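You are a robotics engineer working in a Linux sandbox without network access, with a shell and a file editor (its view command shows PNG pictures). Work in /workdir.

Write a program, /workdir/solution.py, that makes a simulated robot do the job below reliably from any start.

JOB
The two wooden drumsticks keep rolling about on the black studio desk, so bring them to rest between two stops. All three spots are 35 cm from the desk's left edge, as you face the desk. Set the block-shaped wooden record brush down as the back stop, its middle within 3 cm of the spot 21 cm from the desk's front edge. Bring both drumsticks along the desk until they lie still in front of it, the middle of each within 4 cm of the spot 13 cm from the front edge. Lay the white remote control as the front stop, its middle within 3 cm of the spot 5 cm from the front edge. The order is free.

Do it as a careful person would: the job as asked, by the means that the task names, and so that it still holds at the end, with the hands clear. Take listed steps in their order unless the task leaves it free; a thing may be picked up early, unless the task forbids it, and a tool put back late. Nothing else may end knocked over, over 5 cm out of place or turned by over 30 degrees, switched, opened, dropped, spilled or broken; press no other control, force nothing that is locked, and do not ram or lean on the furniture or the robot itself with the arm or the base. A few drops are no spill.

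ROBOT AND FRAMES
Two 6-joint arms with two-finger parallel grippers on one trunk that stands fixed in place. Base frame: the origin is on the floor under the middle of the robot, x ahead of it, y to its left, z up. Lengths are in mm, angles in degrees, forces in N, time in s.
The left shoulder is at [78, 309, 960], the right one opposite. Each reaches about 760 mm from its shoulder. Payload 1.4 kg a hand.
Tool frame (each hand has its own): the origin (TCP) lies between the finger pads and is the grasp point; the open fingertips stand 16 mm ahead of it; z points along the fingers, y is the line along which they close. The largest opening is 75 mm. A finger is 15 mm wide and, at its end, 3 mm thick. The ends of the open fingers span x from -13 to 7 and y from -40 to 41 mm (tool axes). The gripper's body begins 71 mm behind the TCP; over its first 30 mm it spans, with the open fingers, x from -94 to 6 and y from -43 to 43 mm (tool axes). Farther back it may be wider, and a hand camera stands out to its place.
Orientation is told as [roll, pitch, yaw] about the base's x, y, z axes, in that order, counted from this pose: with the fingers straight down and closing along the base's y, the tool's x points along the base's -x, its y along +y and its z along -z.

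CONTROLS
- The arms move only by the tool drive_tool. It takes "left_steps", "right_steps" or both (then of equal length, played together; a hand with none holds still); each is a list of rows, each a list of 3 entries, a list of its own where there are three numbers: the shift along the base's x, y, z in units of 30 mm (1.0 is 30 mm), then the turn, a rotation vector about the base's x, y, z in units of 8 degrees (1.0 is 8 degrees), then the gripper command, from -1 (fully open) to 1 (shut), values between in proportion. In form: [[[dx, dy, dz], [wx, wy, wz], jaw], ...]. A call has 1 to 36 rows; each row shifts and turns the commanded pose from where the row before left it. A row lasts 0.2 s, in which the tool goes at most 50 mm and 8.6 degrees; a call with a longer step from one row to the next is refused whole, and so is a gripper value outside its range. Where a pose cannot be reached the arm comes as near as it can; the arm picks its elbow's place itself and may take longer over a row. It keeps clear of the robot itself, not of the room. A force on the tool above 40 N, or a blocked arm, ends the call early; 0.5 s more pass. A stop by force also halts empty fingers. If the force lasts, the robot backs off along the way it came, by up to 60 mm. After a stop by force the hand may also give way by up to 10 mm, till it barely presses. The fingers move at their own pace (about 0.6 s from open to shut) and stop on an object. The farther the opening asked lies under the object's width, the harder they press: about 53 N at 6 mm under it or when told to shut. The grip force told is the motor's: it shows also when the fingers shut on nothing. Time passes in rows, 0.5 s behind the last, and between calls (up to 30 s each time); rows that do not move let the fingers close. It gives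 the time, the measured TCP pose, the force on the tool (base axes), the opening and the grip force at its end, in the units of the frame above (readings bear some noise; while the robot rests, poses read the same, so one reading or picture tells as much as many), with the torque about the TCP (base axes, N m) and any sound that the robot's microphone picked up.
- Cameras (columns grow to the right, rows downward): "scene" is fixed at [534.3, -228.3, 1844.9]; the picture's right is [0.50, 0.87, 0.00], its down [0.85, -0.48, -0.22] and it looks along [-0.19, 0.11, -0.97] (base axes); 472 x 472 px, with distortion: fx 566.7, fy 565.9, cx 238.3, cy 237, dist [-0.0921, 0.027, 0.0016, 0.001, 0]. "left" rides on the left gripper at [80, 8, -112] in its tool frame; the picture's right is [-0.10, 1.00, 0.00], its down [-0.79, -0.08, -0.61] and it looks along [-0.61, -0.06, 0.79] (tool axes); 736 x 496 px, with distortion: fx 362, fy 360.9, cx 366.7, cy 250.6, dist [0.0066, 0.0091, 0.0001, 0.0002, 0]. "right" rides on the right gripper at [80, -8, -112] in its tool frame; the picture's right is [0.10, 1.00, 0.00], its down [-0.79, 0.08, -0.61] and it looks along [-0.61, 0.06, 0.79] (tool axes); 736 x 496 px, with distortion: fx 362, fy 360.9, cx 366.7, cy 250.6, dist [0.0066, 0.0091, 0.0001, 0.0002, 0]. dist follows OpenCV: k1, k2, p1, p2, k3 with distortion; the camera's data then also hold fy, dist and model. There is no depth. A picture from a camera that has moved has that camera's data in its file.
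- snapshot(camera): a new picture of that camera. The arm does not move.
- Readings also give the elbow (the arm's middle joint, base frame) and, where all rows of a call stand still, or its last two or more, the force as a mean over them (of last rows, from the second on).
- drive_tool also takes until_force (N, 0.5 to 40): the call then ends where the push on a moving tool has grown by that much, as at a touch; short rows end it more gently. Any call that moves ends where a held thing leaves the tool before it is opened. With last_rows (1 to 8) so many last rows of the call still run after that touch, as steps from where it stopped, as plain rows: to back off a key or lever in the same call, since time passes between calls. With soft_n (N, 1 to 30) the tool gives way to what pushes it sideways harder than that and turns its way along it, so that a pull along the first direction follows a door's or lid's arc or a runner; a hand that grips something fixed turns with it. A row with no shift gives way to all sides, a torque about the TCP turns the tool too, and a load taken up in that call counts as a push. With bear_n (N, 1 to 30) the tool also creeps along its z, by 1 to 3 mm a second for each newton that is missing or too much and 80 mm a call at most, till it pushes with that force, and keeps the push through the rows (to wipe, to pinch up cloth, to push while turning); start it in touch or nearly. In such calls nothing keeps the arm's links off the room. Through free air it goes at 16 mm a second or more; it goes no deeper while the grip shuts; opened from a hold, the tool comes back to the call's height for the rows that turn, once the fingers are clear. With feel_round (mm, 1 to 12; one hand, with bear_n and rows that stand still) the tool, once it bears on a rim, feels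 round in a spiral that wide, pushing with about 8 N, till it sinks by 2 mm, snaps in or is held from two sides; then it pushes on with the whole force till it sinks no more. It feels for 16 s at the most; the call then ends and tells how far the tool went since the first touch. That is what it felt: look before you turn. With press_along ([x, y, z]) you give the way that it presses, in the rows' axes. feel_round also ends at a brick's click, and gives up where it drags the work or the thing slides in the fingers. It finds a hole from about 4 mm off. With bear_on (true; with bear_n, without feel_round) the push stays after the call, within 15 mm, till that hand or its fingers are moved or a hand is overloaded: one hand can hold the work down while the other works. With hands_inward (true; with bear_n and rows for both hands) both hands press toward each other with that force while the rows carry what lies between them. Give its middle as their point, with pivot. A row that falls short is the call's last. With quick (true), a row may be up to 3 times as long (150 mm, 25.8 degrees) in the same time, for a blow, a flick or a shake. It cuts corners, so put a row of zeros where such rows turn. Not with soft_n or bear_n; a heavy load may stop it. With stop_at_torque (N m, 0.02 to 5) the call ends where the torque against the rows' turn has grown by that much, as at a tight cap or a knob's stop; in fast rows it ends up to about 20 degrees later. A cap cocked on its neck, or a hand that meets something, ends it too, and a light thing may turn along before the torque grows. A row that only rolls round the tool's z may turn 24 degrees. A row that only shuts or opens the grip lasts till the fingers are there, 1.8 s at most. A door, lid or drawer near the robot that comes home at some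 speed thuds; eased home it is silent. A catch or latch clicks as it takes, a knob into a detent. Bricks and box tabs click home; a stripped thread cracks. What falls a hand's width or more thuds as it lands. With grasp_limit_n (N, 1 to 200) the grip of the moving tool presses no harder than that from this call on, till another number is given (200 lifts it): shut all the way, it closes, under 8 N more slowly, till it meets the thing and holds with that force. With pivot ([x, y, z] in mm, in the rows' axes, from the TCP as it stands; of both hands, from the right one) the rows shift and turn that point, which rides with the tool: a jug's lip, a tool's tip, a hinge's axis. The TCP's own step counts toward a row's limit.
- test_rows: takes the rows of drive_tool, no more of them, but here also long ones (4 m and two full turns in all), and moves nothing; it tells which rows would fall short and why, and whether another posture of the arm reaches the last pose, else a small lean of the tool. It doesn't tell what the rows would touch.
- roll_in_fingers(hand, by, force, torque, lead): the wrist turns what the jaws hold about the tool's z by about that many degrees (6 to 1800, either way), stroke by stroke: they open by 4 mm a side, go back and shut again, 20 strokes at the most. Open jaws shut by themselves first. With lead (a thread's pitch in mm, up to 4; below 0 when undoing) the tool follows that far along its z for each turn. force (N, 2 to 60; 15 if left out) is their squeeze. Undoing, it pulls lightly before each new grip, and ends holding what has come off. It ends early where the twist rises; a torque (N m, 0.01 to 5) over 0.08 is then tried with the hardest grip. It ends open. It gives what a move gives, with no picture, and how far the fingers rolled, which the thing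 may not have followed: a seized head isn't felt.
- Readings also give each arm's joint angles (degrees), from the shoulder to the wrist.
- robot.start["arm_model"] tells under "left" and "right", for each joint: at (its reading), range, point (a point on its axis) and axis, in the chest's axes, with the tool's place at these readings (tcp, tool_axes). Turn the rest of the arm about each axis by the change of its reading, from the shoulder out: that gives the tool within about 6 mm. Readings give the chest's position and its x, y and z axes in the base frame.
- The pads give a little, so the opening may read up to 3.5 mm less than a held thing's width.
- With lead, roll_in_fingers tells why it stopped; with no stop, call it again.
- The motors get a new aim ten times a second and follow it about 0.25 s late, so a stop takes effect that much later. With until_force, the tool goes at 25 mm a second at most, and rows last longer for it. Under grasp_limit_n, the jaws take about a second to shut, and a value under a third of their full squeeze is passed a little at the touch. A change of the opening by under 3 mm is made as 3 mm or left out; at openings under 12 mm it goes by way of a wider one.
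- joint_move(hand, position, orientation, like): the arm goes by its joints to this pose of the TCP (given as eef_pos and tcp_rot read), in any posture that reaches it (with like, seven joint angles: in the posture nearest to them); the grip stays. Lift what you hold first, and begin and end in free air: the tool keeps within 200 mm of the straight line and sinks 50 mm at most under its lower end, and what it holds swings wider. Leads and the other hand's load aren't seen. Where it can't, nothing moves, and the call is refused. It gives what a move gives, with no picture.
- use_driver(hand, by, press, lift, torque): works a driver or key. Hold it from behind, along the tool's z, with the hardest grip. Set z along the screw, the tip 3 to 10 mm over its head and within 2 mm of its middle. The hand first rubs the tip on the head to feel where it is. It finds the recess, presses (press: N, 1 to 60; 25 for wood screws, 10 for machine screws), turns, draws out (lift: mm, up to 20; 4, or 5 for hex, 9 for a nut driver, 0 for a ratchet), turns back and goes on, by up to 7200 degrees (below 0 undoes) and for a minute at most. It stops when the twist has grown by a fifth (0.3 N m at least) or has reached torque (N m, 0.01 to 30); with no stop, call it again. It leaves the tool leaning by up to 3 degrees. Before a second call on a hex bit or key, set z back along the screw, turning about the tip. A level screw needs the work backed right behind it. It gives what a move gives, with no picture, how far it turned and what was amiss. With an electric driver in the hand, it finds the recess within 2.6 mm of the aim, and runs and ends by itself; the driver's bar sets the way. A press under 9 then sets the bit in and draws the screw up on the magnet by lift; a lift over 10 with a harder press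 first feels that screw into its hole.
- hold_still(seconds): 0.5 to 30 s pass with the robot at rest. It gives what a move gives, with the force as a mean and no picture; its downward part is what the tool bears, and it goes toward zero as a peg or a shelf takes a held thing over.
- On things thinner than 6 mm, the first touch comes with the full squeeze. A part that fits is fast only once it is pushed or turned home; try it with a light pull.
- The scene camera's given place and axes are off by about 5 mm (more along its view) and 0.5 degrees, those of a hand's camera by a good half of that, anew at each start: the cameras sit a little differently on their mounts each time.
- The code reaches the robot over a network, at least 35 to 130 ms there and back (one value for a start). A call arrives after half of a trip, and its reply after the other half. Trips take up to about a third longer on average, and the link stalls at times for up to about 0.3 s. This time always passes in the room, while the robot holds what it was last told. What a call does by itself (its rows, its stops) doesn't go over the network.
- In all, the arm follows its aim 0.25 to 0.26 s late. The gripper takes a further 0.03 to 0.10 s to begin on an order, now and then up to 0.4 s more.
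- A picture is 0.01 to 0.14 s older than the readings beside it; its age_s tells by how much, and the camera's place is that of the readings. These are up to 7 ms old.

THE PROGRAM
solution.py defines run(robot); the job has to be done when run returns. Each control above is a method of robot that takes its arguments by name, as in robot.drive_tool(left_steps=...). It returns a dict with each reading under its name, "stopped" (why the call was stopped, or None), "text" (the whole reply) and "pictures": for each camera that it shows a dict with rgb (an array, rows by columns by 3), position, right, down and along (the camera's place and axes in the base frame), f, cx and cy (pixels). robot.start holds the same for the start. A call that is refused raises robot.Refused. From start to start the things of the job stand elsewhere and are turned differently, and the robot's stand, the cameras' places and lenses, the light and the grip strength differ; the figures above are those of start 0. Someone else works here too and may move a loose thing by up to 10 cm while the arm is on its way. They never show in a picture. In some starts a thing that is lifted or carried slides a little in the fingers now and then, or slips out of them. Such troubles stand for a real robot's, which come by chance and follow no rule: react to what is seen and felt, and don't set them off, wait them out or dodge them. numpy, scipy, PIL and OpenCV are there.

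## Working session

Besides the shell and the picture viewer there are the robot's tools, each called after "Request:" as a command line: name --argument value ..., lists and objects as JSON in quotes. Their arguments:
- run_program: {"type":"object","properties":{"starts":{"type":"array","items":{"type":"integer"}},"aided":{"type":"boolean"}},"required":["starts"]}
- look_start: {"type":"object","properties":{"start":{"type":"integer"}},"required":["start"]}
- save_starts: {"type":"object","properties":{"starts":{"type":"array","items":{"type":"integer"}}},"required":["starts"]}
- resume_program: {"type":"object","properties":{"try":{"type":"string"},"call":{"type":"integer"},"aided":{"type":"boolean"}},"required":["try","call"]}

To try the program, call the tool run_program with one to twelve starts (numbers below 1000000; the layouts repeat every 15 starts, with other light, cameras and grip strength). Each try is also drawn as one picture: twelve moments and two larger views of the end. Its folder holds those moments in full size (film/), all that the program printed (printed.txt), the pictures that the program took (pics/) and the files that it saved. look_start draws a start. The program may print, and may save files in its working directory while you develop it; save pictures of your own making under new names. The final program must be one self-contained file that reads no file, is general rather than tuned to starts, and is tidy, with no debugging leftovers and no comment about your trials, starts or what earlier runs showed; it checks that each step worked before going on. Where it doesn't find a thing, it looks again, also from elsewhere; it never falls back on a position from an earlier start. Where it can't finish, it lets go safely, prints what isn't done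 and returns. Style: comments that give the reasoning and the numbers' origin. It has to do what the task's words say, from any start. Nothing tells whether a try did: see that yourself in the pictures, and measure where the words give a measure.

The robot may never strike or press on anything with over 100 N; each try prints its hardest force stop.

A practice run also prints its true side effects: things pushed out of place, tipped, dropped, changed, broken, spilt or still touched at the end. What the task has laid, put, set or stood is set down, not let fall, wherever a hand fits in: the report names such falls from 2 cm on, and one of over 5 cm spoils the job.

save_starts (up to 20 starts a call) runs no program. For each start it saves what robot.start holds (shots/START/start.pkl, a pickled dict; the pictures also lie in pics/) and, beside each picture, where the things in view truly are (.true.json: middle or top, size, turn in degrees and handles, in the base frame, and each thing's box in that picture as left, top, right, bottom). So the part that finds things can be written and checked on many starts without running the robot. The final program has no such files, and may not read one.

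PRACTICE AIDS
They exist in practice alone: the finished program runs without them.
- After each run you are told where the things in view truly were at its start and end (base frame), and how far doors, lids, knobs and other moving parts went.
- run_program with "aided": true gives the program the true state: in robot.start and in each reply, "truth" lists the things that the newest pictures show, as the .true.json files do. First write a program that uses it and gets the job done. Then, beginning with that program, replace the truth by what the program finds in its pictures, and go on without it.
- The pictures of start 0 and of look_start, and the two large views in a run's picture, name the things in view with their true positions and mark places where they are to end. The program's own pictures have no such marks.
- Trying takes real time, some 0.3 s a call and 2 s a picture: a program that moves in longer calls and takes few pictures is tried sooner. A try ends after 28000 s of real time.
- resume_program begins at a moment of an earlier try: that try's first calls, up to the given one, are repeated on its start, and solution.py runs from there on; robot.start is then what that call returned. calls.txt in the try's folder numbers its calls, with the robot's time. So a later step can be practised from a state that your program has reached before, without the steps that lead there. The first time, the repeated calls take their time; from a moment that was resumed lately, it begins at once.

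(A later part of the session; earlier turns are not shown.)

View /tmp/ends.png

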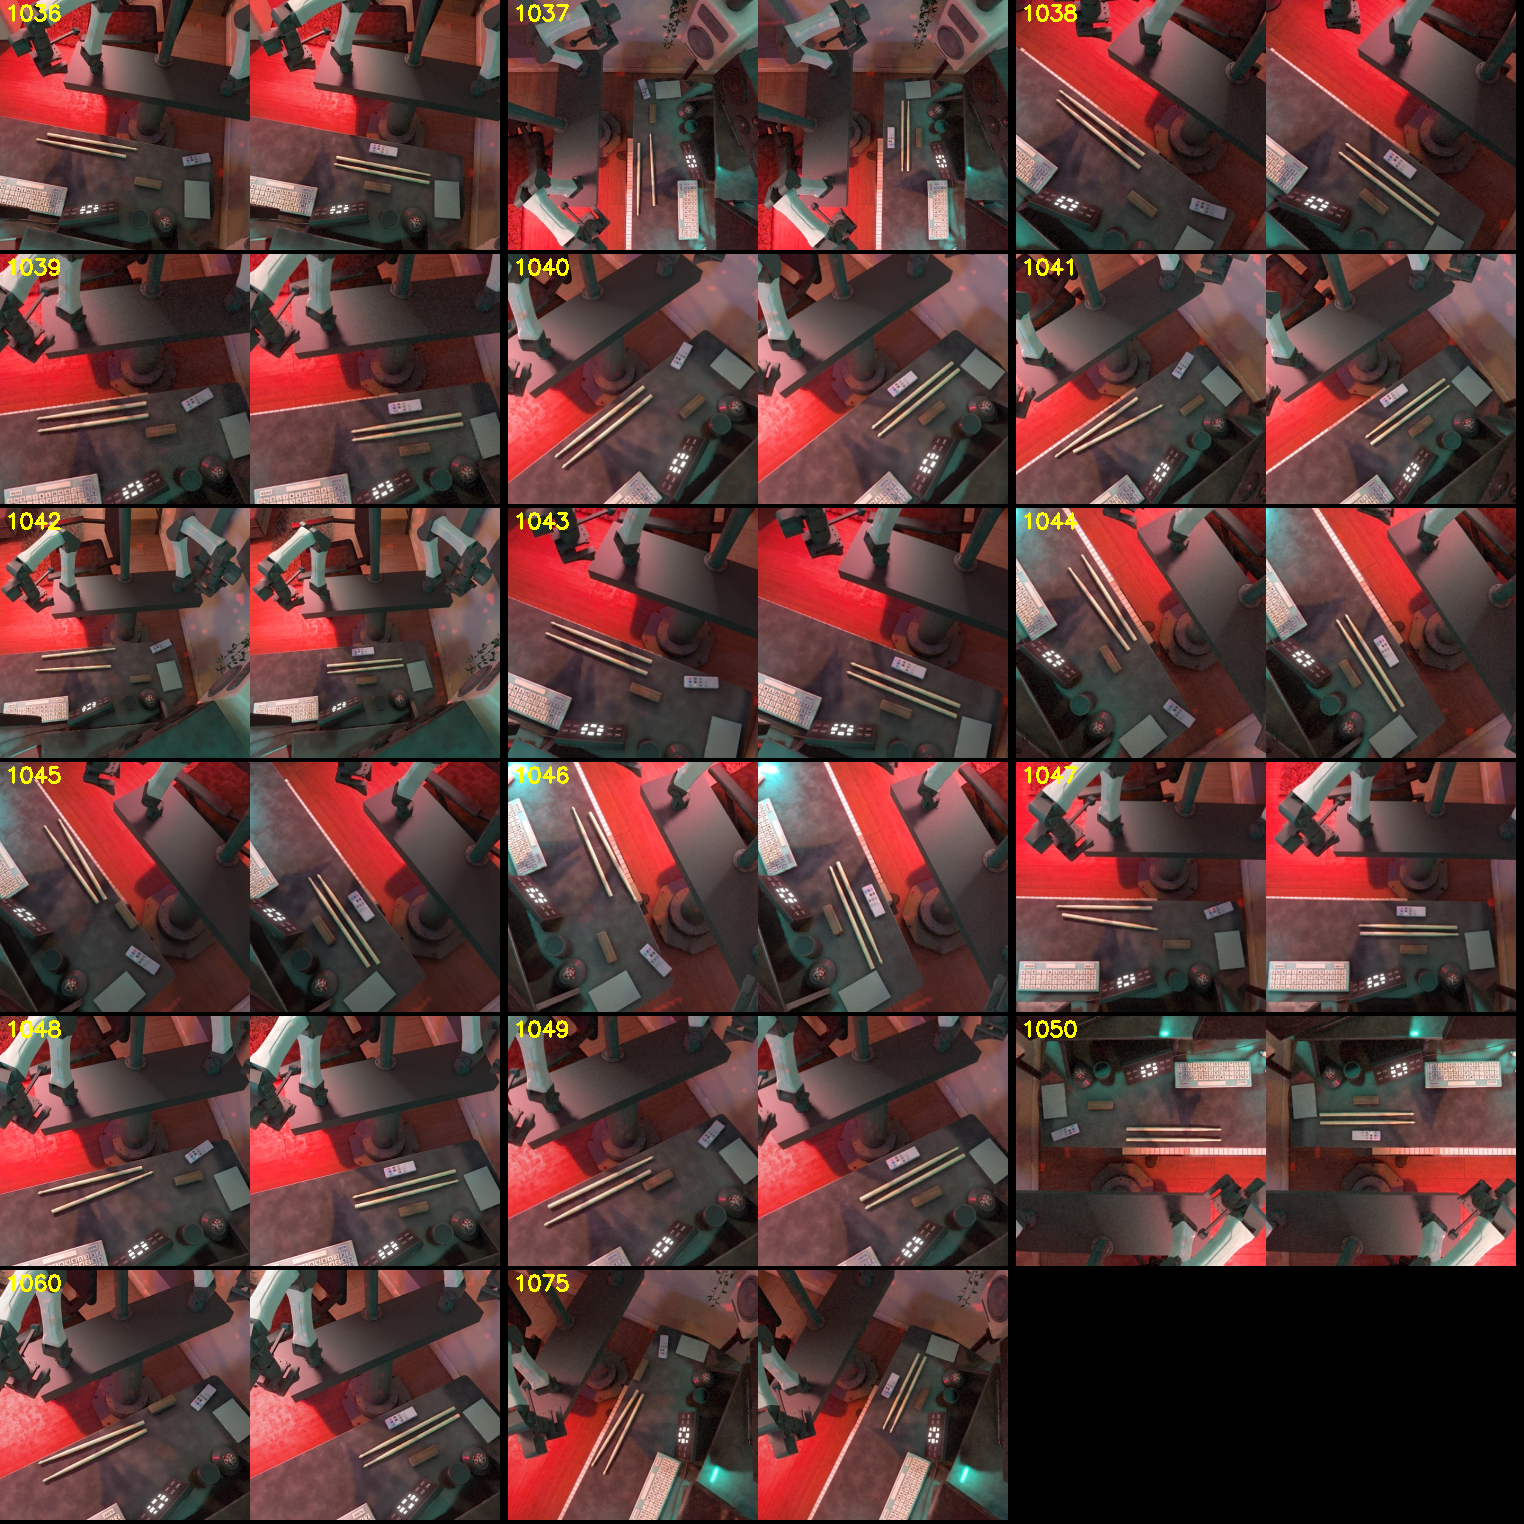

